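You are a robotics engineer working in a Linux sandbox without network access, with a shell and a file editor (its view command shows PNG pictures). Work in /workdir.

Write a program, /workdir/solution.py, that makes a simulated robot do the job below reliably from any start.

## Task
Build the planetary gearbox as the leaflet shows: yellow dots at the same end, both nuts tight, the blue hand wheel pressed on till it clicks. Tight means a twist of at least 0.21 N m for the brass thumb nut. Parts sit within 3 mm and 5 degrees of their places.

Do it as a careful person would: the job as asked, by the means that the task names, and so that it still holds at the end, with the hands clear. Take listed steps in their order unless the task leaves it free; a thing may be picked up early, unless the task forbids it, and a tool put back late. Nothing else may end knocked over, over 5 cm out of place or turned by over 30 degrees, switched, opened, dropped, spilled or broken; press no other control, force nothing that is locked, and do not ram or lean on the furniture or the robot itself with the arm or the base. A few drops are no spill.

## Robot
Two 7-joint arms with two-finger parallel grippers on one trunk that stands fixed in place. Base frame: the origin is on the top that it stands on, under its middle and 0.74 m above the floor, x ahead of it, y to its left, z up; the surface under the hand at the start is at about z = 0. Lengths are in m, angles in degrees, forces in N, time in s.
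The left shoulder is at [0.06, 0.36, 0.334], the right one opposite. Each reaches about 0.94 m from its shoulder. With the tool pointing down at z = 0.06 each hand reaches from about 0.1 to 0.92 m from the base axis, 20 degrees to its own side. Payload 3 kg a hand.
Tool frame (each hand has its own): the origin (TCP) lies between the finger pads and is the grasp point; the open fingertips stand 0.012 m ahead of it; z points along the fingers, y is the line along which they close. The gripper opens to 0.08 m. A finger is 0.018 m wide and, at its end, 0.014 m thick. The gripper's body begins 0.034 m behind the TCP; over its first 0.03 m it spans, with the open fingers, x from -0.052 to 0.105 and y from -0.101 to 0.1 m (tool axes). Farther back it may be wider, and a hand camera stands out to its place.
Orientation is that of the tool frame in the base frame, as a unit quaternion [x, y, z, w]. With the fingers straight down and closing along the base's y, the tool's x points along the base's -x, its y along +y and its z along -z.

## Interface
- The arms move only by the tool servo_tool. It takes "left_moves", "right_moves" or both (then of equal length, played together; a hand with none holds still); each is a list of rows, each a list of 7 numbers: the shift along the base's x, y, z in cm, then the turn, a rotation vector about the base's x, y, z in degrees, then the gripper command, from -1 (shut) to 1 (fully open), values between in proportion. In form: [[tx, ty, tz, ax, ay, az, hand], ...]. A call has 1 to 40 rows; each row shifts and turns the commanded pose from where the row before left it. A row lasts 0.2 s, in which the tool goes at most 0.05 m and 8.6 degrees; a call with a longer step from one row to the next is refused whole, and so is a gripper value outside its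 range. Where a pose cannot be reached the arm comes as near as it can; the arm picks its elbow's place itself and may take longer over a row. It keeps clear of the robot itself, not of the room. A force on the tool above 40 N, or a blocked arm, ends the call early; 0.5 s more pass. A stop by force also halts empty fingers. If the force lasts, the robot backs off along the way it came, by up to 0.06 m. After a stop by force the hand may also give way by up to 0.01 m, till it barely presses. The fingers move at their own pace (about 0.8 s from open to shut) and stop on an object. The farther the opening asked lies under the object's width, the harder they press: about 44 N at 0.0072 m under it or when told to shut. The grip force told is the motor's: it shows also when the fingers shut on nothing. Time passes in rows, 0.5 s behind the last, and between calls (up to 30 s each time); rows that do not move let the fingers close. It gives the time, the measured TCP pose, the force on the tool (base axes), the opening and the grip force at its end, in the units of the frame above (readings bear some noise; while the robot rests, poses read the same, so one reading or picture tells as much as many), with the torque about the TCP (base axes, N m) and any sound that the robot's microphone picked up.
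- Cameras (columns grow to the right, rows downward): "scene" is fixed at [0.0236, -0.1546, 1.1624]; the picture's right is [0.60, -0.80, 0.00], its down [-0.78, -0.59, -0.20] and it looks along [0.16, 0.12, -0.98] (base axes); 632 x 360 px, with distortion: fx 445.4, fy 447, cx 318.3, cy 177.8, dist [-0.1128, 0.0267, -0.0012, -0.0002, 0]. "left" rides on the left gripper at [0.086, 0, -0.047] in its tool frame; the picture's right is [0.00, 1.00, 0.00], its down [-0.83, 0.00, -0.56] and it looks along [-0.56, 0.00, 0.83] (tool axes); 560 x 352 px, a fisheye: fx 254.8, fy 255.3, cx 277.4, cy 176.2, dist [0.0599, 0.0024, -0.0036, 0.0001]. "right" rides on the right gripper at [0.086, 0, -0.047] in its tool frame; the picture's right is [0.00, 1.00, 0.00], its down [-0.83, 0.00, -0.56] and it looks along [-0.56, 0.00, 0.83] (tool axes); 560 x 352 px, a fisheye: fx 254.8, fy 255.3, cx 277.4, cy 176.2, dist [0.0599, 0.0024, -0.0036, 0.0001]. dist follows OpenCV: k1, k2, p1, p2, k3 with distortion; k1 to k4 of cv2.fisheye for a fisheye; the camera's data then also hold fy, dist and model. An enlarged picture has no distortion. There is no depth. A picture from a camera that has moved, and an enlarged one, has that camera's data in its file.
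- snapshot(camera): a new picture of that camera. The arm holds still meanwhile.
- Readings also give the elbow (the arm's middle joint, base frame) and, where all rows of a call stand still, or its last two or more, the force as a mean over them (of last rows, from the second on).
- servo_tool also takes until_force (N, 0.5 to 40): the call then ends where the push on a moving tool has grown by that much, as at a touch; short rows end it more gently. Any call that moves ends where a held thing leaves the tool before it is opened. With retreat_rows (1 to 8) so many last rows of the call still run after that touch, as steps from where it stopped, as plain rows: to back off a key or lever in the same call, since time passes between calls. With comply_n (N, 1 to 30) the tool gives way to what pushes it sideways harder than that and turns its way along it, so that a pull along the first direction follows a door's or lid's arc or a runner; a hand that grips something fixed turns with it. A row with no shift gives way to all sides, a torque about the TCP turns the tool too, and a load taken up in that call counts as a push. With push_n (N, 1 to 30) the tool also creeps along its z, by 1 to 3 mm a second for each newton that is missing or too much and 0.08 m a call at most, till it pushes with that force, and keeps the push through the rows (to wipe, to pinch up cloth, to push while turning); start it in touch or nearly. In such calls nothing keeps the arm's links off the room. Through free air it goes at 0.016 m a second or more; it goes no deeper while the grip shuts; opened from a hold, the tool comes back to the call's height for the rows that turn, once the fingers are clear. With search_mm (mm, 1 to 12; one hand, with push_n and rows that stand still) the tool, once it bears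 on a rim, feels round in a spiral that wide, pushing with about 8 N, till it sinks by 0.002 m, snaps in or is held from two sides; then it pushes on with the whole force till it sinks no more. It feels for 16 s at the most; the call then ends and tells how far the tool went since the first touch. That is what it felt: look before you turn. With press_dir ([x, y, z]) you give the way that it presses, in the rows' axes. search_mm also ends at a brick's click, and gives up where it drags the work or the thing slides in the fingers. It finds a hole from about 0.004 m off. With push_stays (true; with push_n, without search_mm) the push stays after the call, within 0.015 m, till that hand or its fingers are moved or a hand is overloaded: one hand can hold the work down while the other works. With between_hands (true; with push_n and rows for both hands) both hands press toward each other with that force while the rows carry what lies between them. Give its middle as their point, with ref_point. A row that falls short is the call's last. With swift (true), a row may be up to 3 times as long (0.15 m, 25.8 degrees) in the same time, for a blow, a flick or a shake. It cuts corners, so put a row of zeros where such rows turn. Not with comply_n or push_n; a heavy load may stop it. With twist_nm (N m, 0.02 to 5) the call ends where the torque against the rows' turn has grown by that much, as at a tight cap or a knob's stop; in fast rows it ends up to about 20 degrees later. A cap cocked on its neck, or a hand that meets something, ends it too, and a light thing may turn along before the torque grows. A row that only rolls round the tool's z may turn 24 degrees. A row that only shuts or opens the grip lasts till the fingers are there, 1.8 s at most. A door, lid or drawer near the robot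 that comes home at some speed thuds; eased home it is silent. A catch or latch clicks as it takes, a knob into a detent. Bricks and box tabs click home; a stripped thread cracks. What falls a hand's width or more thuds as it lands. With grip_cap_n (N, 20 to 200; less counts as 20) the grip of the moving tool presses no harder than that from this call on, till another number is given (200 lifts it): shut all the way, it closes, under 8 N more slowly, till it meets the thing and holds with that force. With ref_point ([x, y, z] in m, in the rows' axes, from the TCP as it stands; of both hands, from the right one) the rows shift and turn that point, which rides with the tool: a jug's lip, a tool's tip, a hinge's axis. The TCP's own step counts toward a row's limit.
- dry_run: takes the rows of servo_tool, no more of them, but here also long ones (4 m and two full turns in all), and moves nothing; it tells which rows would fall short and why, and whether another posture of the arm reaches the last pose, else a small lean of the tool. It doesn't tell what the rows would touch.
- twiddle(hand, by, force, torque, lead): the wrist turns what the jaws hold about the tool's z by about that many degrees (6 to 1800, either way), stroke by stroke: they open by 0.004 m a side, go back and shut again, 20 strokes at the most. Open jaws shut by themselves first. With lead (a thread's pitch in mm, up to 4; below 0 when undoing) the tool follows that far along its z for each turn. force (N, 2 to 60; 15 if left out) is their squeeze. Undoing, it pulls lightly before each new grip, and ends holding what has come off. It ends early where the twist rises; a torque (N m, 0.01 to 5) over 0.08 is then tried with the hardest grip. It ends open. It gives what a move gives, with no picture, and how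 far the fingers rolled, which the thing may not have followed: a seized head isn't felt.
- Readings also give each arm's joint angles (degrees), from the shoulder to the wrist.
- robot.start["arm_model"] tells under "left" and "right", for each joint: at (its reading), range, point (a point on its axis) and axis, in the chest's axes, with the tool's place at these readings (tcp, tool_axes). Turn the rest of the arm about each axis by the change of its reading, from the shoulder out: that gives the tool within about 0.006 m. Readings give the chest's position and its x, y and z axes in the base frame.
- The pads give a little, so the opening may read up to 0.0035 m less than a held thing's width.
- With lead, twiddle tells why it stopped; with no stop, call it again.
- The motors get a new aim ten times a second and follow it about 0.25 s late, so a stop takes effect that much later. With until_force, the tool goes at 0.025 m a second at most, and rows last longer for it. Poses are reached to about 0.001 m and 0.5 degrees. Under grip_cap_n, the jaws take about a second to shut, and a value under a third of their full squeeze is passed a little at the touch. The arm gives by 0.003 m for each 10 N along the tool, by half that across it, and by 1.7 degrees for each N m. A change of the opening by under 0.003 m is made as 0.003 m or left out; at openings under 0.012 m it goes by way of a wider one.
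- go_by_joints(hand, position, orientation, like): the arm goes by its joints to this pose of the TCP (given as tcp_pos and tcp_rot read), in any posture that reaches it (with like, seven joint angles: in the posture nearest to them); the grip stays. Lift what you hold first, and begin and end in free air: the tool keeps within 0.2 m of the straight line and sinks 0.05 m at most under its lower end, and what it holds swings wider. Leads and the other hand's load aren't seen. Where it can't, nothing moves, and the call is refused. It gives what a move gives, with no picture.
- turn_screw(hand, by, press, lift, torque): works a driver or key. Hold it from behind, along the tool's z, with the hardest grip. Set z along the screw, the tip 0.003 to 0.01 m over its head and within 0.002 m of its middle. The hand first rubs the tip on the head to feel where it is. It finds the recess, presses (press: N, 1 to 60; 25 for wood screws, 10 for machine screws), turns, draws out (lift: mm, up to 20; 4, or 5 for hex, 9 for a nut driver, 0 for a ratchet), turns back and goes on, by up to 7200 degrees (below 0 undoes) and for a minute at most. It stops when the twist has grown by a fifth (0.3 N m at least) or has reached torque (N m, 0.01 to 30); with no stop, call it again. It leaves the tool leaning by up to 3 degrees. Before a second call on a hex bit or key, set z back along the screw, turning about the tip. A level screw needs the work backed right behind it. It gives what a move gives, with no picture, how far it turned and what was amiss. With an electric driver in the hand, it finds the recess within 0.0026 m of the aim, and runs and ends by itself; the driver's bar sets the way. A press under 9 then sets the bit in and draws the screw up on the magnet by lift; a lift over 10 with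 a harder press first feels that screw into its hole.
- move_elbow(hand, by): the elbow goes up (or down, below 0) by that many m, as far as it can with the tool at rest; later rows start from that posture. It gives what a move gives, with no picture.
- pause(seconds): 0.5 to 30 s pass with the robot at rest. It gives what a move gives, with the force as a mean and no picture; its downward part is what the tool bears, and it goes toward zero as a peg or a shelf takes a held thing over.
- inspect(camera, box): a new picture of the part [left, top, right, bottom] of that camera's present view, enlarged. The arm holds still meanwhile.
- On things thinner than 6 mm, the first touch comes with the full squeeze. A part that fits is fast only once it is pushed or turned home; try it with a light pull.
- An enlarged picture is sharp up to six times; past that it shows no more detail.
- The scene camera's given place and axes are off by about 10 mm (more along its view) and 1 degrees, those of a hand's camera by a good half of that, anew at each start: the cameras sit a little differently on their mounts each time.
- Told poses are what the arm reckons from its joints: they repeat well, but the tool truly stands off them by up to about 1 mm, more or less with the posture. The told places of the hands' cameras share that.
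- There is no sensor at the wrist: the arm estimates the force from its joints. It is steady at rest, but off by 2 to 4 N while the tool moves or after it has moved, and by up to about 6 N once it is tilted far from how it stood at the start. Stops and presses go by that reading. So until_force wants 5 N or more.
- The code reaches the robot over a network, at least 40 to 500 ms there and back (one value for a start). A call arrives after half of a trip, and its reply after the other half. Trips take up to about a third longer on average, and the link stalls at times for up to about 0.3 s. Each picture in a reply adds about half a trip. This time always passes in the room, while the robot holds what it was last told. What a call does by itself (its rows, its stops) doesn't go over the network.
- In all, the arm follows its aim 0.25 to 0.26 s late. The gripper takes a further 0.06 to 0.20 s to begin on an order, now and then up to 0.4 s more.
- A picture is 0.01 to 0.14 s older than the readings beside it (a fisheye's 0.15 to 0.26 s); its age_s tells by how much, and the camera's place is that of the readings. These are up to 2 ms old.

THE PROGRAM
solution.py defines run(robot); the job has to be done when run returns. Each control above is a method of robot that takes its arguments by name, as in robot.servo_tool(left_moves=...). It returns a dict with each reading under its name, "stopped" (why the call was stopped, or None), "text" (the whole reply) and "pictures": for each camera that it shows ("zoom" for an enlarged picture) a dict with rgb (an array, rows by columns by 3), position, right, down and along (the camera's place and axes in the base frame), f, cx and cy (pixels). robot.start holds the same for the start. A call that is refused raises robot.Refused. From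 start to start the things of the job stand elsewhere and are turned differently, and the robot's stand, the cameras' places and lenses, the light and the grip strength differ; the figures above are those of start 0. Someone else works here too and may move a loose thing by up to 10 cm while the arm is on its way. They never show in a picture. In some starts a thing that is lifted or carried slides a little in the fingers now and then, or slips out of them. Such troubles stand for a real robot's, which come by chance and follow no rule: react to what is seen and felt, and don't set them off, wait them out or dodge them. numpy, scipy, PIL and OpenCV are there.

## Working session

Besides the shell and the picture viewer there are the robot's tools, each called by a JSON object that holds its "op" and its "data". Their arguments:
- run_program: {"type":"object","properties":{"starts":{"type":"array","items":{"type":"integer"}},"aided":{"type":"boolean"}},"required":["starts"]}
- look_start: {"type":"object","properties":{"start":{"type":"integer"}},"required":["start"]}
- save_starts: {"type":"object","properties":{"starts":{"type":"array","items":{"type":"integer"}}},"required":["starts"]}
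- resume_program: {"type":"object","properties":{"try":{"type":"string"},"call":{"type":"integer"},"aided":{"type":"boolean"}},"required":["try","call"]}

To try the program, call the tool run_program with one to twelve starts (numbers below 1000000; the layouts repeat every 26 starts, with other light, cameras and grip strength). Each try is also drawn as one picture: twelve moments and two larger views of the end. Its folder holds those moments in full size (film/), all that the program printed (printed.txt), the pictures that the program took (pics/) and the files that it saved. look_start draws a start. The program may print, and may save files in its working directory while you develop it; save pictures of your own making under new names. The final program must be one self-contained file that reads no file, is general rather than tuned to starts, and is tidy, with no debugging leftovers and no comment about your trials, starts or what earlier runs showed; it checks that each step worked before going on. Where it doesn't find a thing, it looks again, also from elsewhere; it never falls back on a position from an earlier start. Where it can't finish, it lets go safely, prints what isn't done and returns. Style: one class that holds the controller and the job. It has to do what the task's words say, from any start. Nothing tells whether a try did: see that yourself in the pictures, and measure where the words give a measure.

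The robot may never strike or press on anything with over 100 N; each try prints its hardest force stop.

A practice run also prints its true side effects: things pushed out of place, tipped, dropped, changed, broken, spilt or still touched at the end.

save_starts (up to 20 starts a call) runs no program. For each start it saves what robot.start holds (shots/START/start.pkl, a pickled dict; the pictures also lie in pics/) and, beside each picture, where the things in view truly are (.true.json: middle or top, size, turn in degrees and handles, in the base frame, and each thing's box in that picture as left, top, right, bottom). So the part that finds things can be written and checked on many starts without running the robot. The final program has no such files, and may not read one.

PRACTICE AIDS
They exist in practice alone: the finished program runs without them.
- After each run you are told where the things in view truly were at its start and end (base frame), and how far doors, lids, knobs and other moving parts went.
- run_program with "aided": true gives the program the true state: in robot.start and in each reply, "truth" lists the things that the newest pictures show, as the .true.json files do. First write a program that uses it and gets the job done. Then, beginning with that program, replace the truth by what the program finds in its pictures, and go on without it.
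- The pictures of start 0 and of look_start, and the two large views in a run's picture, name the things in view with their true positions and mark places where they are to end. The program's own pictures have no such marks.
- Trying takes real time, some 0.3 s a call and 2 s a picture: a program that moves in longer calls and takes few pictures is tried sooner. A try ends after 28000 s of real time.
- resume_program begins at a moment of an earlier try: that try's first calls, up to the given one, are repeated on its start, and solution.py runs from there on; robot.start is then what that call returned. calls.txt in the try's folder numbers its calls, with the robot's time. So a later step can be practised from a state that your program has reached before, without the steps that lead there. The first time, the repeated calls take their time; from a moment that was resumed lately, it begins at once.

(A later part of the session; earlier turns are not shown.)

View /workdir/dev/m.png

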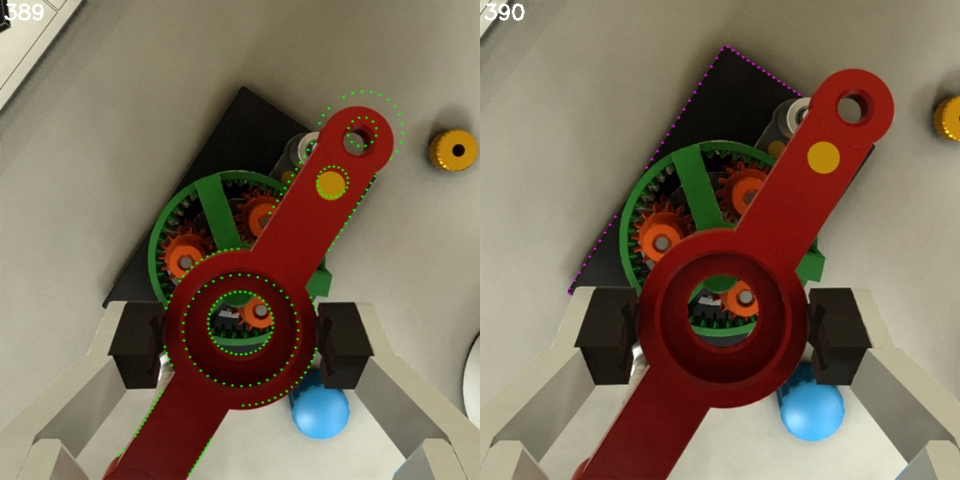

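```bash
cd /workdir; wc -l src/*.py; cat src/a_head.py
```

```text
   331 src/a_head.py
   406 src/b_motion.py
   175 src/c_vision.py
   330 src/d_survey.py
   143 src/e_plan.py
   403 src/f_handle.py
   124 src/g_rescue.py
   100 src/h_job.py
  2012 total
"""Builds the planetary gearbox of the leaflet with two arms and their hand cameras.

Parts are found by fitting their edges to enlarged pictures. Before each part goes
on, the same camera measures both the part in the fingers and the base under it.
Lengths are in m and angles in degrees, but the shapes of the parts are in mm.
"""
from itertools import islice
from types import SimpleNamespace

import cv2
import numpy as np
from scipy import ndimage
from scipy.optimize import least_squares
from scipy.spatial.distance import cdist
from scipy.spatial.transform import Rotation

MM = 0.001
HANDS = ('left', 'right')


# ---------------------------------------------------------------- geometry

def turn(axis, degrees):
    """Rotation matrices about a base axis."""
    a = np.radians(np.asarray(degrees, float))
    i, j = {'x': (1, 2), 'y': (2, 0), 'z': (0, 1)}[axis]
    m = np.tile(np.eye(3), a.shape + (1, 1))
    m[..., i, i] = m[..., j, j] = np.cos(a)
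    m[..., j, i] = np.sin(a)
    m[..., i, j] = -np.sin(a)
    return m


def frame(position=(0, 0, 0), rotation=np.eye(3)):
    """Poses as 4 x 4 matrices."""
    shape = np.broadcast_shapes(np.shape(position)[:-1], np.shape(rotation)[:-2])
    pose = np.tile(np.eye(4), shape + (1, 1))
    pose[..., :3, :3], pose[..., :3, 3] = rotation, position
    return pose


def upright(position, yaw=0.0):
    return frame(position, turn('z', yaw))


def on_table(pose):
    return upright(pose[:3, 3] * [1, 1, 0], yaw_of(pose))


def pointing_down(position, yaw=0.0, lean=0.0):
    """Tool poses; at yaw 0 the camera looks along +x, and lean turns it downward."""
    return frame(position, turn('z', yaw) @ turn('y', 180.0 + np.asarray(lean)))


def shifted(pose, by):
    return frame(pose[..., :3, 3] + by, pose[..., :3, :3])


def swung(pose, degrees, about=np.zeros(3)):
    """Poses turned about the upright through a point on their own axes."""
    return frame(carry(pose, about[None])[0], turn('z', degrees) @ pose[:3, :3]) @ frame(-about)


def raised(pose, by):
    return shifted(pose, [0, 0, by])


def nudged(pose, step):
    """A pose shifted along its own axes and turned about them (radians)."""
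    return pose @ frame(step[:3], Rotation.from_rotvec(step[3:]).as_matrix())


def difference(a, b):
    """The step for nudged() that leads from pose a to pose b."""
    d = inverse(a) @ b
    return np.r_[d[:3, 3], Rotation.from_matrix(d[:3, :3]).as_rotvec()]


def inverse(pose):
    return np.linalg.inv(pose)


def transposed(m):
    return np.swapaxes(m, -1, -2)


def carry(pose, points):
    return points @ transposed(pose[..., :3, :3]) + pose[..., None, :3, 3]


def yaw_of(pose):
    return np.degrees(np.arctan2(-pose[..., 0, 1], pose[..., 1, 1]))


def tilt_of(pose):
    return np.degrees(np.arctan2(length(pose[..., :2, 2]), pose[..., 2, 2]))


def length(v):
    return np.linalg.norm(v, axis=-1)


def unit(v):
    return v / (length(v)[..., None] + 1e-12)


def heading(degrees):
    a = np.radians(degrees)
    return np.stack([np.cos(a), np.sin(a), 0 * a], -1)


def apart(a, b):
    """Level distance between two poses."""
    return length(a[..., :2, 3] - b[..., :2, 3])


def lattice(*axes):
    return np.stack(np.meshgrid(*axes, indexing='ij'), -1).reshape(-1, len(axes)).astype(float)


# ---------------------------------------------------------------- the parts

ALWAYS, NEAR, FAR = 0, 1, -1  # on which side of a part an edge shows


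def circle(radius, z, at=(0, 0), side=ALWAYS, span=(0, 360), count=40):
    """Edge samples: point, tangent and side."""
    a = span[0] + (np.arange(count) + 0.5) / count * (span[1] - span[0])
    return np.c_[(heading(a) * radius + [*at, z]) * MM, heading(a + 90), np.full(count, side)]


def line(a, b, z, side=ALWAYS, count=12):
    a, b = np.array([*a, z]) * MM, np.array([*b, z]) * MM
    points = a + (np.arange(count)[:, None] + 0.5) / count * (b - a)
    return np.c_[points, np.tile([*unit(b - a), side], (count, 1))]


def shape(edges, columns, fallen=False, **more):
    """A part: its edges, and the upright columns (x, y, radius, foot, top) that fill it."""
    columns = np.array(columns, float) * MM
    screens = columns[(columns[:, 4] - columns[:, 3] > 13 * MM) | fallen] + np.array([0, 0, -0.8, 0.5, -0.5]) * MM
    return SimpleNamespace(edges=np.concatenate(edges), columns=columns, screens=screens, fallen=fallen,
                           height=columns[:, 4].max(), radius=(length(columns[:, :2]) + columns[:, 2]).max(), **more)


def fallen_shape(drums, bores, tilts, teeth=()):
    """A round part as seen from any side: drums (radius, foot, top), and the tilts at which it comes to rest."""
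    rims = [(radius - 0.2, z) for radius, *ends in drums for z in ends] + list(bores)
    widest = max([*drums, *teeth])
    return shape([circle(radius, z, count=int(4 * radius)) for radius, z in rims], [(0, 0, *drum) for drum in [*drums, *teeth]],
                 fallen=True, tilts=tilts, count=0, grip=(max(2 * widest[0], drums[-1][2]), np.mean(widest[1:])))


POSTS = ((70, 0), (-62, 0))
PINS = [tuple(27 * heading(a)[:2]) for a in (0, 120, 240)]
PLATE = ((89.8, -54.8), (89.8, 54.8), (-89.8, 54.8), (-89.8, -54.8))
PLATE_TOP = 14
BRIDGE_EDGES = [circle(4.5, 8, (53, 0), count=20),
                circle(11.4, 7.8, POSTS[0], FAR, (-110, 110), 16), circle(11.4, 7.8, POSTS[1], FAR, (70, 290), 16),
                circle(11.4, 0.3, POSTS[0], NEAR, (-110, 110), 16), circle(11.4, 0.3, POSTS[1], NEAR, (70, 290), 16),
                *[line(a, b, z, side) for z, side in ((7.8, FAR), (0.3, NEAR)) for a, b in (
                    ((34, -9.9), (62, -9.9)), ((62, 9.9), (34, 9.9)),
                    ((-54, -9.9), (-34, -9.9)), ((-34, 9.9), (-54, 9.9)))],
                *[circle(4.2, 7, post, count=12) for post in POSTS]]
BRIDGE_COLUMNS = [(x, 0, 11.4, 0, 8) for x in (-62, -51, -40, -29, 29, 39, 49, 60, 70)]
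RING_EDGES = [circle(48.3, 9.7, count=80), circle(48.3, 0.5, side=NEAR, count=80), circle(44.2, 10, count=80)]
RING_COLUMNS = [(0, 0, 48.5, 20, 24.3)]

# Redness, blueness and brightness against the table: the usual values, and how far they may stray.
TINTS = {
    'yellow': ((0.09, -0.32, -0.1), (0.08, 0.14, 0.9)),
    'brass': ((0.15, -0.3, -0.2), (0.12, 0.14, 1.3)),
    'orange': ((0.32, -0.15, -0.2), (0.15, 0.11, 0.9)),
    'red': ((0.52, -0.03, -0.6), (0.25, 0.1, 0.9)),
    'green': ((-0.28, -0.25, -0.7), (0.18, 0.16, 1.0)),
    'blue': ((-0.22, 0.18, -0.1), (0.13, 0.12, 1.0)),
    'white': ((0, 0, 0.2), (0.05, 0.07, 0.65)),
    'grey': ((0, 0.02, -0.35), (0.06, 0.08, 0.6)),
    'steel': ((0, 0, 0.2), (0.05, 0.1, 1.2)),
    'black': ((0, 0, -1.4), (0.08, 0.12, 0.9)),
}

# mark: height, then circles (x, y, radius) by which a part is spotted on the table.
# tints: radii of rings round the mark, and their colours.
# grip: width between the pads, and height of the TCP over the part's foot.
PARTS = {
    'base': shape(
        [circle(6.1, 14, (74.5, -36), count=32), circle(4, 43.6, count=20),
         *[circle(4, 30.6, pin, count=20) for pin in PINS], *[circle(3.0, 98.8, post, count=16) for post in POSTS],
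         *[line(PLATE[i - 1], PLATE[i], z, side, 30) for i in range(4) for z, side in ((12.8, FAR), (3.6, NEAR))]],
        [(0, 0, 4, 0, 45), *[(*pin, 4, 0, 32) for pin in PINS], *[(*post, 4, 0, 99) for post in POSTS],
         *[(x, y, 12, 0, 12) for x, y in lattice(np.linspace(-79, 79, 9), np.linspace(-44, 44, 5))]],
        mark=(14, (74.5, -36), (6.1,)), tints=((3, 'yellow'), (11, 'black')), count=1),
    'sun gear': shape(
        [circle(7.1, 19), circle(4.5, 18.8), circle(7.4, 10, side=NEAR), circle(9.5, 9.8)],
        [(0, 0, 7.4, 0, 19), (0, 0, 13.5, 0, 8)],
        mark=(19, (0, 0), (7.3, 4.4)), tints=((5.9, 'yellow'),), count=1, grip=(14.8, 23.5)),
    'planet gear': shape(
        [circle(8.7, 19), circle(4.6, 18.9), circle(9, 10, side=NEAR), circle(12.3, 10)],
        [(0, 0, 9, 0, 19), (0, 0, 16.5, 0, 8)],
        mark=(19, (0, 0), (8.8, 4.4)), tints=((6.6, 'orange'),), count=6, grip=(18, 23.5)),
    'lower ring gear': shape(
        [*RING_EDGES, circle(9.5, 43.3), circle(2.8, 63.8, count=12)],
        [*RING_COLUMNS, (0, 0, 13.5, 34, 41), (0, 0, 4, 43, 64)],
        mark=(10, (0, 0), (48.3,)), tints=((46.2, 'white'),), count=1, grip=(8, 57.5)),
    'spacer sleeve': shape(
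        [circle(8.8, 25), circle(5.5, 25.4), circle(4.3, 24.2), circle(8.8, 0.4, side=NEAR)],
        [(0, 0, 8.8, 0, 25.4)],
        mark=(25, (0, 0), (8.8, 4.8)), tints=((7.1, 'steel'),), count=4, grip=(17.6, 28)),
    'pin bridge': shape(
        [*BRIDGE_EDGES, circle(14, 8), *[circle(4, 25.2, pin, count=12) for pin in PINS],
         *[circle(32, z, side=side, span=(a, a + 130), count=24)
           for a in (25, 205) for z, side in ((7.8, FAR), (0.3, NEAR))]],
        [*BRIDGE_COLUMNS, (0, 0, 32, 0, 8), *[(*pin, 4, 0, 26) for pin in PINS]],
        mark=(8, (53, 0), (4.5,)), tints=((2, 'yellow'), (7.5, 'grey')), count=1, grip=(64, 14)),
    'upper ring gear': shape(
        [*RING_EDGES, circle(6.2, 53.3), circle(12.5, 24.3)],
        [*RING_COLUMNS, (0, 0, 7.5, 24, 53.3)],
        mark=(10, (0, 0), (48.3,)), tints=((46.2, 'green'),), count=1, grip=(15, 47)),
    'bearing bridge': shape(
        [*BRIDGE_EDGES, circle(17.6, 7.5), circle(10.4, 2.7),
         *[circle(23.7, z, side=side, span=(a, a + 120), count=24)
           for a in (30, 210) for z, side in ((7.8, FAR), (0.3, NEAR))]],
        [*BRIDGE_COLUMNS, (0, 0, 23.7, 0, 2.5)],
        mark=(8, (53, 0), (4.5,)), tints=((2, 'yellow'), (7.5, 'red')), count=1, grip=(47.4, 14)),
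    'ball bearing': shape(
        [circle(17.3, 10.8), circle(14.5, 11), circle(10.5, 11), circle(7.7, 10.8), circle(17.5, 0.4, side=NEAR)],
        [(0, 0, 17.5, 0, 11)],
        mark=(11, (0, 0), (17.3, 14.5, 10.5, 7.7)), tints=((16, 'steel'),), count=1, grip=(35, 18)),
    'thumb nut': shape(
        [circle(12.9, 15), circle(4.3, 15), circle(13.7, 5.3, side=NEAR)],
        [(0, 0, 14, 5, 15)],
        mark=(15, (0, 0), (13.4, 4.3)), tints=((9, 'brass'),), count=2, grip=(28, 17)),
    'hand wheel': shape(
        [circle(19.2, 19, side=FAR, count=60), circle(19.3, 18, side=NEAR), circle(19.5, 0.5, side=NEAR, count=60)],
        [(0, 0, 20, 0, 19.5)],
        mark=(19, (0, 0), (19.4,)), tints=((12, 'blue'),), count=1, grip=(39, 17)),
}
KINDS = list(PARTS)
PARTS.update({
    'fallen sun gear': fallen_shape([(9.6, 0, 10), (7.4, 10, 19)], [(4.5, 0), (4.5, 19)], (90, 124, 180), [(13.3, 2, 8)]),
    'fallen planet gear': fallen_shape([(12.3, 0, 10), (9, 10, 19)], [(4.5, 0), (4.5, 19)], (90, 132, 180), [(16.3, 2, 8)]),
    'fallen spacer sleeve': fallen_shape([(8.8, 0, 25.4)], [(4.8, 0), (4.8, 25.4)], (90,)),
    'fallen ball bearing': fallen_shape([(17.5, 0, 11)], [(radius, z) for radius in (7.7, 10.5, 14.5) for z in (0, 11)], (90,)),
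    'fallen thumb nut': fallen_shape([(8.5, 0, 5), (13.8, 5, 15)], [(4.3, 0), (4.3, 15)], (90, 180)),
    'fallen hand wheel': fallen_shape([(19.6, 0, 19)], [(7.6, 0)], (90, 180)),
})


def middle_of(part):
    return carry(part.pose, np.array([[0, 0, PARTS[part.kind].height / 2]]))[0]


# The leaflet's steps: the part, its places on the base, the height of its foot when it is home and
# when it first meets what it goes onto, and how far it may be left to slide where the hand has no room.
STEPS = [SimpleNamespace(kind=kind, seat=upright(np.array([*place, home]) * MM),
                         entry=(entry - home) * MM, slide=slide * MM)
         for kind, places, home, entry, slide in (
             ('sun gear', [(0, 0)], 14, 45, 12),
             ('planet gear', PINS, 14, 32, 0),
             ('lower ring gear', [(0, 0)], 14, 32, 0),
             ('spacer sleeve', POSTS, 14, 99, 32),
             ('pin bridge', [(0, 0)], 39.1, 99, 0),
             ('planet gear', PINS, 47.1, 66, 0),
             ('upper ring gear', [(0, 0)], 47.1, 66, 0),
             ('spacer sleeve', POSTS, 47.1, 99, 4),
             ('bearing bridge', [(0, 0)], 72.2, 101, 0),
             ('ball bearing', [(0, 0)], 74.9, 101, 0),
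             ('thumb nut', POSTS, 79.9, 99, 0),
             ('hand wheel', [(0, 0)], 86.6, 101, 0))
         for place in places]
OVER_TABLE, OVER_POSTS = 0.08, 0.125  # heights of a part's foot from which it is lowered
PITCH, THREAD = 1.25 * MM, 8 * MM  # of the posts' thread: its pitch, and how far a nut runs down it
FREE_END = {'thumb nut': THREAD + 2.5 * MM, 'hand wheel': 10 * MM}  # heights at which these stop sliding
GIVE = 0.3 * MM  # how far the arm gives for each N
TIGHT = 0.22  # N m
TOOTH = {'planet gear': 360 / 15, 'lower ring gear': 360 / 42, 'upper ring gear': 360 / 42}
FOOT_ROOM = (0.098, 0.107)  # radius that the robot keeps clear round the foot of each arm: least and greatest
LEANS = (0, 15, -15, 30, -30, 45, 55)  # of the tool, in the order in which they are tried
DETOUR = 6.0  # what it costs to set a part down on its way, against the strain of awkward grips


# ---------------------------------------------------------------- the robot

JOINT_AXES = 'zyzyzyz'
CAMERA_TURN = np.array([[0, -0.8273, -0.5617], [1, 0, 0], [0, -0.5617, 0.8273]])
PARKED = np.array([0, -40, 0, 100, 0, 80, -30.0])

# Balls that cover an arm: link (7 is the tool), centre in that link's frame, radius.
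ARM_BALLS = np.array([
    *[(0, 0, y, 0, 0.06) for y in (-0.075, 0, 0.075)], (1, 0, 0, 0.11, 0.062), (1, 0, 0, 0.17, 0.06),
    (1, 0, 0, 0.23, 0.06), (2, 0.03, 0, -0.03, 0.06), *[(3, 0, y, 0, 0.056) for y in (-0.06, 0, 0.06)],
    (3, -0.06, 0, 0.06, 0.06), (3, -0.0825, 0, 0.12, 0.06), (4, 0, 0, -0.19, 0.06),
    *[(4, 0, y, z, r) for s in (-1, 1)
      for y, z, r in ((0.05 * s, -0.15, 0.04), (0.075 * s, -0.08, 0.035), (0.08 * s, 0, 0.05))],
    (5, 0, 0, 0, 0.055), *[(5, -0.088, 0, z, 0.046) for z in (-0.04, 0, 0.04)],
    (7, 0, 0, -0.13, 0.046), (7, 0, 0, -0.09, 0.036), *[(7, 0, y, -0.08, 0.03) for y in (-0.074, -0.04, 0.04, 0.074)],
    (7, 0, 0.04, -0.125, 0.032), (7, 0, 0.068, -0.126, 0.028), (7, 0, -0.055, -0.11, 0.018), (7, 0, -0.085, -0.11, 0.018)])
ARM_LINKS = ARM_BALLS[:, 0].astype(int)

# Points on the gripper's body, its side box and its camera, and on one finger with the jaws shut.
BODY_POINTS = MM * np.concatenate([
    lattice(np.linspace(-16, 16, 6), np.linspace(-98, 98, 32), [-35]),
    lattice([-21, 21], np.linspace(-101, 101, 26), [-44, -60]),
    lattice([-10, 0, 10], [-102, 102], [-44, -60]),
    lattice(np.linspace(-52, -28, 5), np.linspace(-16, 16, 6), [-46]), lattice([-52], [-16, 0, 16], [-62, -82]),
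    [(x, y, z) for y in np.linspace(-13, 13, 5)
     for x, z in ((69, -62), (74, -58), (80, -55), (85, -51), (91, -47), (98, -52), (105, -57), (105, -68), (84, -82))],
    [(x, 0, -95 + x / 2.4) for x in range(30, 70, 7)]])
FINGER_POINTS = MM * np.concatenate([
    lattice(np.linspace(-9, 9, 5), np.linspace(0, 14, 4), [12]), lattice([-9, 0, 9], [0, 7, 14], [-5]),
    lattice([-10, 0, 10], [20], [-16]), lattice([-10, 0, 10], [12, 26], [-27])])

# Balls that cover the mast, and the foot of an arm (from the ground under its shoulder).
MAST_BALLS = np.array([(0, 0, 0.01, 0.055), (0, 0, 0.04, 0.053), (-0.05, 0, 0.95, 0.13),
                       *[(x, y, 0.105, 0.018) for x in np.linspace(-0.07, 0.058, 7) for y in (-0.015, 0.015)],
                       *[(-0.02 * z, 0, z, 0.026) for z in np.arange(0.13, 0.85, 0.03)]])
FOOT_BALLS = np.array([(0, 0, 0, 0.075), (0, 0, 0.04, 0.068), *[(0, 0, z, 0.059) for z in (0.08, 0.12, 0.16, 0.2, 0.24, 0.28)],
                       *[(x, y, 0.02, 0.055) for x in (-0.05, -0.1) for y in (-0.04, 0.04)], (-0.06, 0, 0.08, 0.06)])

# The map of the table top: corner, cell size and number of cells along x and y.
MAP_CORNER, MAP_CELL, MAP_SHAPE = np.array([0.0, -1.0]), 0.0025, (296, 680)
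MAP_POINTS = lattice(*[MAP_CORNER[i] + MAP_CELL * np.arange(MAP_SHAPE[i]) for i in (0, 1)], [0]).reshape(*MAP_SHAPE, 3)
MAP_X, MAP_Y = MAP_POINTS[..., 0], MAP_POINTS[..., 1]
MAP_MIDDLE = (np.abs(MAP_X - 0.27) < 0.17) & (np.abs(MAP_Y + 0.08) < 0.36)
LEAFLET_SLOPE = np.tan(np.radians(60))

# Where each hand first looks at the table.
SURVEY = {'left': [(0.17, 0.3), (0.46, 0.3), (0.46, 0.03), (0.17, 0.03)],
          'right': [(0.17, -0.24), (0.46, -0.24), (0.46, -0.5), (0.15, -0.52), (0.42, -0.74)]}
```

```bash
cd /workdir; cat src/f_handle.py
```

```text
    # ------------------------------------------------------------ taking and setting down

    def set_opening(self, hand, opening):
        self.arms[hand].opening = opening
        self.servo(hand, self.still(hand, 1))

    def grips_part(self, hand, kind):
        width = self.now[hand + '_width'] / MM
        return width > 6 if PARTS[kind].fallen else -3.6 < width - PARTS[kind].grip[0] < 1

    def rise(self, hand, height):
        """Takes the tool straight up to a height."""
        arm = self.arms[hand]
        return self.move(hand, raised(arm.aim, max(height - arm.aim[2, 3], 0.0)), 0.1, rest=1)

    def push(self, hand, force, seconds):
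        """Pushes straight down, giving way sideways."""
        rows = self.still(hand, int(np.clip(seconds / 0.2, 2, 35)))
        if not self.servo(hand, rows, push_n=force, press_dir=[0, 0, -1], comply_n=5):
            self.arms[hand].aim = raised(self.tool(hand), -GIVE * max(self.now[hand + '_force'][2], 0.0))

    def let_go(self, hand, opening, height):
        """Eases any push, opens the fingers and takes them straight up to a height."""
        arm, tool = self.arms[hand], self.tool(hand)
        eased = raised(arm.aim, max(tool[2, 3] - arm.aim[2, 3], 0.0))
        rows = self.rows(hand, eased) + self.still(hand, 1)
        arm.load, arm.opening = None, opening
        self.servo(hand, rows + self.still(hand, 2))
        self.rise(hand, height)
        arm.aim = self.tool(hand)

    def look_closely(self, hand, part):
        """Measures a loose part from the hand over it, and tells whether it is there."""
        size = PARTS[part.kind]
        view = self.look(hand, middle_of(part), size.radius + 0.025)
        yaws = np.zeros(1) if self.is_round(part.kind) else np.arange(-8, 9, 2.0)
        blockers = [self.columns(without=part)]
        fit = self.search([view], part.kind, part.pose @ upright([0, 0, 0], yaws), 0.015, 0.6 * MM, blockers)
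        there = fit.score > 0.3
        if not size.fallen:
            spread = (0.005, 0.005, 0.0003, 0.2, 0.2, 4 if len(yaws) > 1 else 0.01)
            fit = self.refine(view, part.kind, fit.pose, spread, blockers=blockers)
            there, fit.pose = fit.support > 0.4, on_table(fit.pose)
        self.note('close', part.kind, (fit.pose - part.pose)[:3, 3] * 1000, getattr(fit, 'support', None) or getattr(fit, 'score', 0))
        if there:
            part.pose = fit.pose
        return there

    def pick(self, plan):
        """Takes a part up from the table, if it is there and the hand gets at it."""
        hand, part, arm = plan.hand, plan.part, self.arms[plan.hand]
        opening = self.wide_opening(part.kind)
        self.park(self.other(hand))
        if not self.travel(hand, plan.joints):
            return
        self.set_opening(hand, opening)
        if not self.look_closely(hand, part):
            self.forget(part)
            self.last_seen = [part.pose[:3, 3]]
            return
        tool = part.pose @ plan.grip
        if min(self.hand_gap(hand, tool[None], opening, self.columns(without=part))) < 0.5 * MM or not self.can_reach(hand, tool):
            return
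        stopped = self.move(hand, raised(tool, 0.03), 0.1) or self.move(hand, tool, 0.025, until_force=9)
        self.note('at grip', (self.tool(hand) - tool)[:3, 3] * 1000, stopped)
        if length((self.tool(hand) - tool)[:3, 3]) > 2 * MM:
            self.refused.append((hand, plan.joints))
            self.rise(hand, tool[2, 3] + OVER_TABLE)
            return
        self.set_opening(hand, 0.0)
        self.note('gripped', self.now[hand + '_width'] * 1000, self.now[hand + '_grasp_force'], self.now[hand + '_force'])
        if not self.grips_part(hand, part.kind):
            self.let_go(hand, opening, tool[2, 3] + OVER_TABLE)
            return
        held = inverse(self.tool(hand)) @ part.pose
        held[1, 3] = 0
        arm.load = SimpleNamespace(kind=part.kind, pose=held, detour=plan.detour, slid=False,
                                   source=SimpleNamespace(joints=plan.joints, tool=tool, part=part))
        self.forget(part)
        self.rise(hand, tool[2, 3] + OVER_TABLE)

    def still_holds(self, hand):
        """Whether the part is still in the fingers; if not, the hand opens."""
        arm = self.arms[hand]
        if self.grips_part(hand, arm.load.kind):
            return True
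        self.note('LOST', self.now[hand + '_width'])
        print(f'The {arm.load.kind} slipped out of the fingers.')
        self.dropped = True
        self.last_seen = list(np.linspace(self.tool(hand)[:3, 3] * [1, 1, 0], arm.load.source.part.pose[:3, 3], 3))
        self.let_go(hand, self.wide_opening(arm.load.kind), 0.14)
        return False

    def measure_load(self, hand):
        """Measures how the part sits in the fingers, and tells whether it is still about where it was gripped."""
        load = self.arms[hand].load
        held, size = self.tool(hand) @ load.pose, PARTS[load.kind]
        view = self.look(hand, held[:3, 3] + [0, 0, size.height / 2], size.radius + 0.012)
        yaws = np.zeros(1) if self.is_round(load.kind) else np.arange(-12, 13.0)
        fits = []
        for drop in (0, 1.5 * MM, 3 * MM, 6 * MM):
            guess = raised(held, -drop)
            pose = self.search([view], load.kind, guess @ upright([0, 0, 0], yaws), 0.004, 0.4 * MM).pose
            spread = (0.002, 0.002, 0.001 if drop else 0.0005, 1, 1, 5 if len(yaws) > 1 else 0.01)
            fits.append(self.refine(view, load.kind, pose, spread, prior=guess))
            self.note('in hand', drop * 1000, difference(held, fits[-1].pose) * [1000, 1000, 1000, 57, 57, 57], fits[-1].support)
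            if fits[0].support > 0.55 and apart(fits[0].pose, held) < 1.1 * MM:
                break
        best = max(fits, key=lambda fit: fit.support - 0.04 * min(apart(fit.pose, held) / MM, 2) ** 2)
        load.pose = inverse(view.tool) @ best.pose
        return best.support > 0.55 and length((best.pose - held)[:3, 3]) < 2 * MM

    def set_down(self, hand, down):
        """Sets the held part on the table at a station."""
        load = self.arms[hand].load
        if not self.travel(hand, down.joints) or not self.still_holds(hand):
            return
        if not self.can_reach(hand, down.tool):
            return
        self.move(hand, raised(down.tool, 0.025), 0.1)
        self.move(hand, raised(down.tool, -0.003), 0.01, until_force=6)
        if self.still_holds(hand):
            self.loose.append(down.part)
            self.let_go(hand, self.wide_opening(load.kind), down.tool[2, 3] + OVER_TABLE)

    # ------------------------------------------------------------ building

    def measure_base(self, hand):
        """Measures the base from the hand over it, and tells whether it is where it was."""
        load = self.arms[hand].load
        view = self.look(hand, self.base[:3, 3] + [0, 0, 0.012], 0.13)
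        blockers = [self.columns_of(kind, self.base @ seat) for kind, seat in self.fitted]
        if load:
            blockers.append(self.columns_of(load.kind, view.tool @ load.pose))
        fit = self.refine(view, 'base', self.base, (0.002, 0.002, 0.0005, 0.15, 0.15, 1), blockers=blockers, width=2.5 * MM)
        if fit.support < 0.75:
            pose = self.search([view], 'base', self.base @ upright([0, 0, 0], np.arange(-6, 7.0)), 0.015, 1 * MM, blockers).pose
            moved = self.refine(view, 'base', pose, (0.003, 0.003, 0.0005, 0.15, 0.15, 2), blockers=blockers, width=2 * MM)
            fit = moved if moved.support > fit.support + 0.1 else fit
        self.note('base', difference(self.base, fit.pose) * [1000, 1000, 1000, 57, 57, 57], fit.support)
        if fit.support > 0.5:
            self.base = on_table(fit.pose)
        return fit.support > 0.5

    def line_up(self, hand, step):
        """Brings the held part just over its place; gives its station there, or None."""
        load = self.arms[hand].load
        if load.slid:
            load.slid = False
            return self.set_down(hand, load.source)
        stations = {} if load.detour else self.seat_stations(hand, step, self.holds(load))
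        if not stations:
            down = self.resting_place(hand, step)
            if down is None:
                raise Stuck(f'there is no way to take the {load.kind} to its place')
            self.set_down(hand, down)
            return None
        station = min(stations.values(), key=lambda station: station.cost)
        self.note('station', station.cost, station.stop * 1000, station.joints.round())
        load.pose = inverse(station.tool) @ self.base @ step.seat
        if not self.travel(hand, station.joints) or self.servo(hand, self.still(hand, 1)) or not self.still_holds(hand):
            return None
        before = self.base
        if not self.measure_load(hand) and self.regrips < 3:
            self.regrips += 1
            load.pose, load.slid = inverse(load.source.tool) @ load.source.part.pose, True
            return None
        if not self.measure_base(hand):
            self.find_base([self.base[:3, 3]])
            return None
        station.tool = self.base @ step.seat @ inverse(load.pose)
        if apart(before, self.base) > 3 * MM or not self.can_reach(hand, raised(station.tool, station.stop)):
            return None
        hover = self.tool(hand)[2, 3]
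        if self.move(hand, raised(station.tool, step.entry + 0.004), 0.08, rest=2) and self.grips_part(hand, load.kind):
            self.refused.append((hand, station.joints))
            self.rise(hand, hover)
            return None
        return station

    def height_over(self, hand, station):
        return (self.tool(hand) - station.tool)[2, 3]

    def report(self, hand, station, name):
        self.note(name, np.r_[(self.tool(hand) - station.tool)[:3, 3] * 1000, difference(station.tool, self.tool(hand))[3:] * 57.3],
                  self.now[hand + '_force'], self.now[hand + '_wrist_torque'], self.now[hand + '_width'] * 1000)

    def sink(self, hand, step, station, end):
        """Takes a part down till it is under a height over its seat, or sinks no more.

        It is guided onto its pin in a firm stroke of set length, and then pushed lightly.
        """
        arm, before = self.arms[hand], np.inf
        while end < self.height_over(hand, station) < before - 1.5 * MM and self.grips_part(hand, step.kind):
            before = self.height_over(hand, station)
            if before > step.entry - 4 * MM:
                self.move(hand, raised(arm.aim, step.entry - 7 * MM - before), 0.007, rest=1, until_force=12, comply_n=5)
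                arm.aim = self.tool(hand)
            elif station.stop:
                self.move(hand, raised(arm.aim, station.stop - before), 0.015, until_force=15, comply_n=5)
                arm.aim = self.tool(hand)
            else:
                self.push(hand, 6, (before - end) / 0.01 + 1.0)
            self.report(hand, station, 'down')

    def lower(self, hand, step, station):
        """Lets a part down over its pin or posts, and tells whether it went as far as it goes freely.

        A part that stays on top is lifted and set down a little aside. Where teeth meet teeth,
        it is lifted off them and turned by a share of a tooth.
        """
        end = station.stop + FREE_END.get(step.kind, 1.3 * MM)
        shares = [0.35, -0.35, 0.18, -0.18, 0.5, -0.5, 0]
        for attempt in range(6):
            self.sink(hand, step, station, end)
            height = self.height_over(hand, station)
            if height <= end or not self.grips_part(hand, step.kind):
                return self.grips_part(hand, step.kind)
            self.move(hand, raised(self.tool(hand), 3 * MM), rest=1)
            if height > step.entry - 4 * MM:
                aside = bool(attempt) * (1.3 if self.is_round(step.kind) else 0.8) * MM * heading(144 * attempt)
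                self.move(hand, raised(shifted(station.tool, aside), step.entry + 3 * MM), rest=2)
                self.note('aside', attempt)
                continue
            poses = swung(frame(self.tool(hand)[:3, 3], station.tool[:3, :3]), np.array(shares) * TOOTH.get(step.kind, 0))
            free = np.minimum(*self.hand_gap(hand, poses, PARTS[step.kind].grip[0] * MM, self.columns())) > 1 * MM
            k = np.argmax(free) if free.any() else -1
            self.move(hand, poses[k], rest=1)
            shares.append(shares.pop(k))
            self.note('turned', shares[-1])
        return False

    def swing(self, hand):
        """The least and the greatest turn about the upright that the hand round a nut has room for."""
        ends, roll = [], self.arms[hand].limits[6]
        for way in (-1, 1):
            angles, joints, end = way * np.arange(4, 250, 4), self.joints(hand), 0
            poses = swung(self.link_poses(hand, joints)[0, 7], angles, self.arms[hand].pivot)
            gaps = np.minimum(*self.hand_gap(hand, poses, self.slack_opening('thumb nut'), self.columns()))
            for angle, pose, gap in zip(angles, poses, gaps):
                joints = self.follow(hand, joints, pose)
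                if (gap < 2 * MM or self.limit_room(hand, joints) < 1 or not roll[0] + 15 < joints[6] < roll[1] - 15
                        or self.agility(hand, joints)[0] < 0.035 or self.arm_gap(hand, joints)[0] < 0.006):
                    break
                end = angle
            ends.append(end)
        spare = max(ends[1] - ends[0] - 264, 0) / 2
        return ends[0] + spare, ends[1] - spare

    def turning(self, hand, pose, angle):
        """Rows that turn the tool from a pose round a nut; those of a plain roll may be long."""
        arm, rolls = self.arms[hand], pose[2, 2] < -0.999
        count = max(int(np.ceil(abs(angle) / (23.9 if rolls else 8))), 1)
        axis = -pose[:3, 2] if rolls else np.array([0, 0, 1.0])
        shifts = np.diff(swung(pose, np.linspace(0, angle, count + 1), arm.pivot)[:, :3, 3], axis=0) * (not rolls)
        return [[*(100 * shift).tolist(), *(axis * angle / count).tolist(), arm.opening / 0.04 - 1] for shift in shifts]

    def twist(self, hand, angle):
        """The twist against screwing in that the wrist reads at rest, after a small turn."""
        self.servo(hand, self.turning(hand, self.arms[hand].aim, angle) + self.still(hand, 2))
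        return self.now[hand + '_wrist_torque'][2]

    def tighten(self, hand, room):
        """Grips a nut and turns it on in small steps, and tells whether it is tight.

        The wrist's reading drifts, so where it has risen the twist is measured as what goes when the fingers open.
        """
        self.set_opening(hand, 0.0)
        step = min(5.0, room / 4)
        readings, twists = [self.twist(hand, 0)], []
        for turned in np.arange(step, min(room, 120), step):
            readings.append(self.twist(hand, -step))
            if readings[-1] - min(readings) > 0.16:
                self.arms[hand].opening = self.slack_opening('thumb nut')
                twists.append(readings[-1] - self.twist(hand, 0))
                self.note('  released', turned, readings[-1], twists[-1])
                self.set_opening(hand, 0.0)
            if np.sum(np.array(twists) > TIGHT) > 1:
                for _ in range(int(min(room - turned, 30) / step)):
                    self.twist(hand, -step)
                self.note('twists OK', np.array(twists), np.array(readings))
                print(f'The nut took a twist of {max(twists):.2f} N m.')
                return self.grips_part(hand, 'thumb nut')
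            if turned > 32 and max(twists, default=0) < TIGHT / 2:
                break
        self.note('twists', np.array(twists), np.array(readings))
        return False

    def screw_down(self, hand, station):
        """Runs a nut down its thread stroke by stroke, and tells whether it ends tight."""
        arm, (low, high) = self.arms[hand], self.swing(hand)
        start, turned, resists = frame(self.tool(hand)[:3, 3], station.tool[:3, :3]), 0.0, False
        needed = 360 * np.clip(self.height_over(hand, station), 0, THREAD) / PITCH
        self.note('swing', low, high, needed)

        def angle():
            return (yaw_of(self.tool(hand)) - yaw_of(start) - (low + high) / 2 + 180) % 360 - 180 + (low + high) / 2

        while turned < needed + 900 and high - low > 10 and self.grips_part(hand, 'thumb nut'):
            if angle() > low + 8:
                resists = self.servo(hand, self.turning(hand, arm.aim, low - angle()), twist_nm=0.25)
            turned += (high if turned else 0.0) - angle() + 1e-6
            if resists or turned < 300: self.report(hand, station, f'stroke {turned:.0f} {self.joints(hand).round()}')
            lower = raised(swung(start, angle(), arm.pivot), -min(turned / 360 * PITCH, start[2, 3] - station.tool[2, 3]))
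            arm.opening = self.slack_opening('thumb nut')
            rows = self.still(hand, 1) + self.rows(hand, lower) + self.turning(hand, lower, high - angle())
            if resists or turned > needed:
                self.servo(hand, rows)
                if self.tighten(hand, high - low):
                    return True
            else:
                rows += self.still(hand, 1)
                arm.opening = 0.0
                self.servo(hand, rows + self.still(hand, 1))
        return False

    def fasten(self, step):
        """Screws down a nut that sits on its post, till it is felt to be tight and seen to be home."""
        self.start_afresh()
        height = THREAD
        for attempt in range(8):
            station = self.screwing_station(step)
            hand = station.hand
            self.note('screwing', hand, station.cost, station.joints.round())
            self.park(self.other(hand))
            if not self.travel(hand, station.joints):
                continue
            self.set_opening(hand, self.slack_opening(step.kind))
            if not self.measure_base(hand):
                self.find_base([self.base[:3, 3]])
                continue
            station.tool, self.arms[hand].pivot = self.base @ step.seat @ station.grip, inverse(station.grip)[:3, 3]
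            if not self.can_reach(hand, station.tool):
                continue
            self.take_again(hand, station, height)
            self.push(hand, 5, 0.6)
            self.report(hand, station, 'on nut')
            tight = self.screw_down(hand, station)
            self.let_go(hand, self.slack_opening(step.kind), station.tool[2, 3] - step.seat[2, 3] + OVER_POSTS)
            seen = self.seen_over_seat(hand, step)
            if tight and (seen is None or seen < 4 * MM):
                return
            height = max(seen or 0.0, 0.0)
        raise Stuck('a nut does not come tight')

    def press_on(self, hand):
        """Presses the wheel onto its shaft, and tells whether it clicked."""
        for force in (25, 30):
            self.push(hand, force, 1.6)
            self.note('press', self.now[hand + '_force'], self.now.get('heard'))
            if any(sound in str(self.now.get('heard')) for sound in ('snap', 'click')):
                return True
        return False

    def seen_over_seat(self, hand, step):
        """How high over its seat a picture shows a part, or None where it shows none."""
        seat, size = self.base @ step.seat, PARTS[step.kind]
        view = self.look(hand, seat[:3, 3] + [0, 0, size.height / 2], size.radius + 0.03)
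        blockers = [self.columns_of('base', self.base)[:6], self.columns()[self.columns()[:, 3] > 0.005]]
        spread = (0.0005, 0.0005, 0.002, 1, 1, 0.01 if self.is_round(step.kind) else 1)
        fit = self.refine(view, step.kind, seat, spread, blockers=blockers)
        if fit.support < 0.65:
            for height in np.arange(3 * MM, step.entry, 3 * MM):
                higher = self.refine(view, step.kind, raised(seat, height), spread, blockers=blockers)
                fit = higher if higher.support > max(fit.support + 0.05, 0.6) else fit
        self.note('seated', difference(seat, fit.pose) * [1000, 1000, 1000, 57, 57, 57], fit.support)
        return (fit.pose - seat)[2, 3] if fit.support > 0.45 else None

    def place(self, hand, step):
        """Puts the held part in its seat, or a nut onto its thread, and tells whether that is done."""
        station = self.line_up(hand, step)
        if station is None:
            return False
        self.report(hand, station, 'above')
        clear = station.tool[2, 3] - step.seat[2, 3] + OVER_POSTS
        for attempt in range(4):
            home = self.lower(hand, step, station)
            height, held = self.height_over(hand, station), self.grips_part(hand, step.kind)
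            if held and not home and not attempt and height > (step.entry if self.is_round(step.kind) else 8 * MM):
                self.arms[hand].load.slid = True
                self.rise(hand, clear)
                return False
            if home and step.kind == 'hand wheel':
                home = self.press_on(hand)
            self.let_go(hand, self.slack_opening(step.kind), clear)
            seen = self.seen_over_seat(hand, step)
            if seen is None and (home or not held):
                self.dropped, self.last_seen = self.dropped or not home, [self.base[:3, 3]]
                return home
            if seen is not None and seen < 4 * MM + THREAD * (step.kind == 'thumb nut') and (home or step.kind != 'hand wheel'):
                return True
            before = self.base
            self.measure_base(hand)
            station.tool = self.base @ inverse(before) @ station.tool
            self.take_again(hand, station, max(height if seen is None else seen, station.stop))
        raise Stuck(f'the {step.kind} does not go home')

    def take_again(self, hand, station, height):
        """Grips a part that hangs at some height over its seat, from over it."""
        self.move(hand, frame([*station.tool[:2, 3], self.tool(hand)[2, 3]], station.tool[:3, :3]))
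        self.move(hand, raised(station.tool, height), 0.025, until_force=9)
        self.set_opening(hand, 0.0)
```

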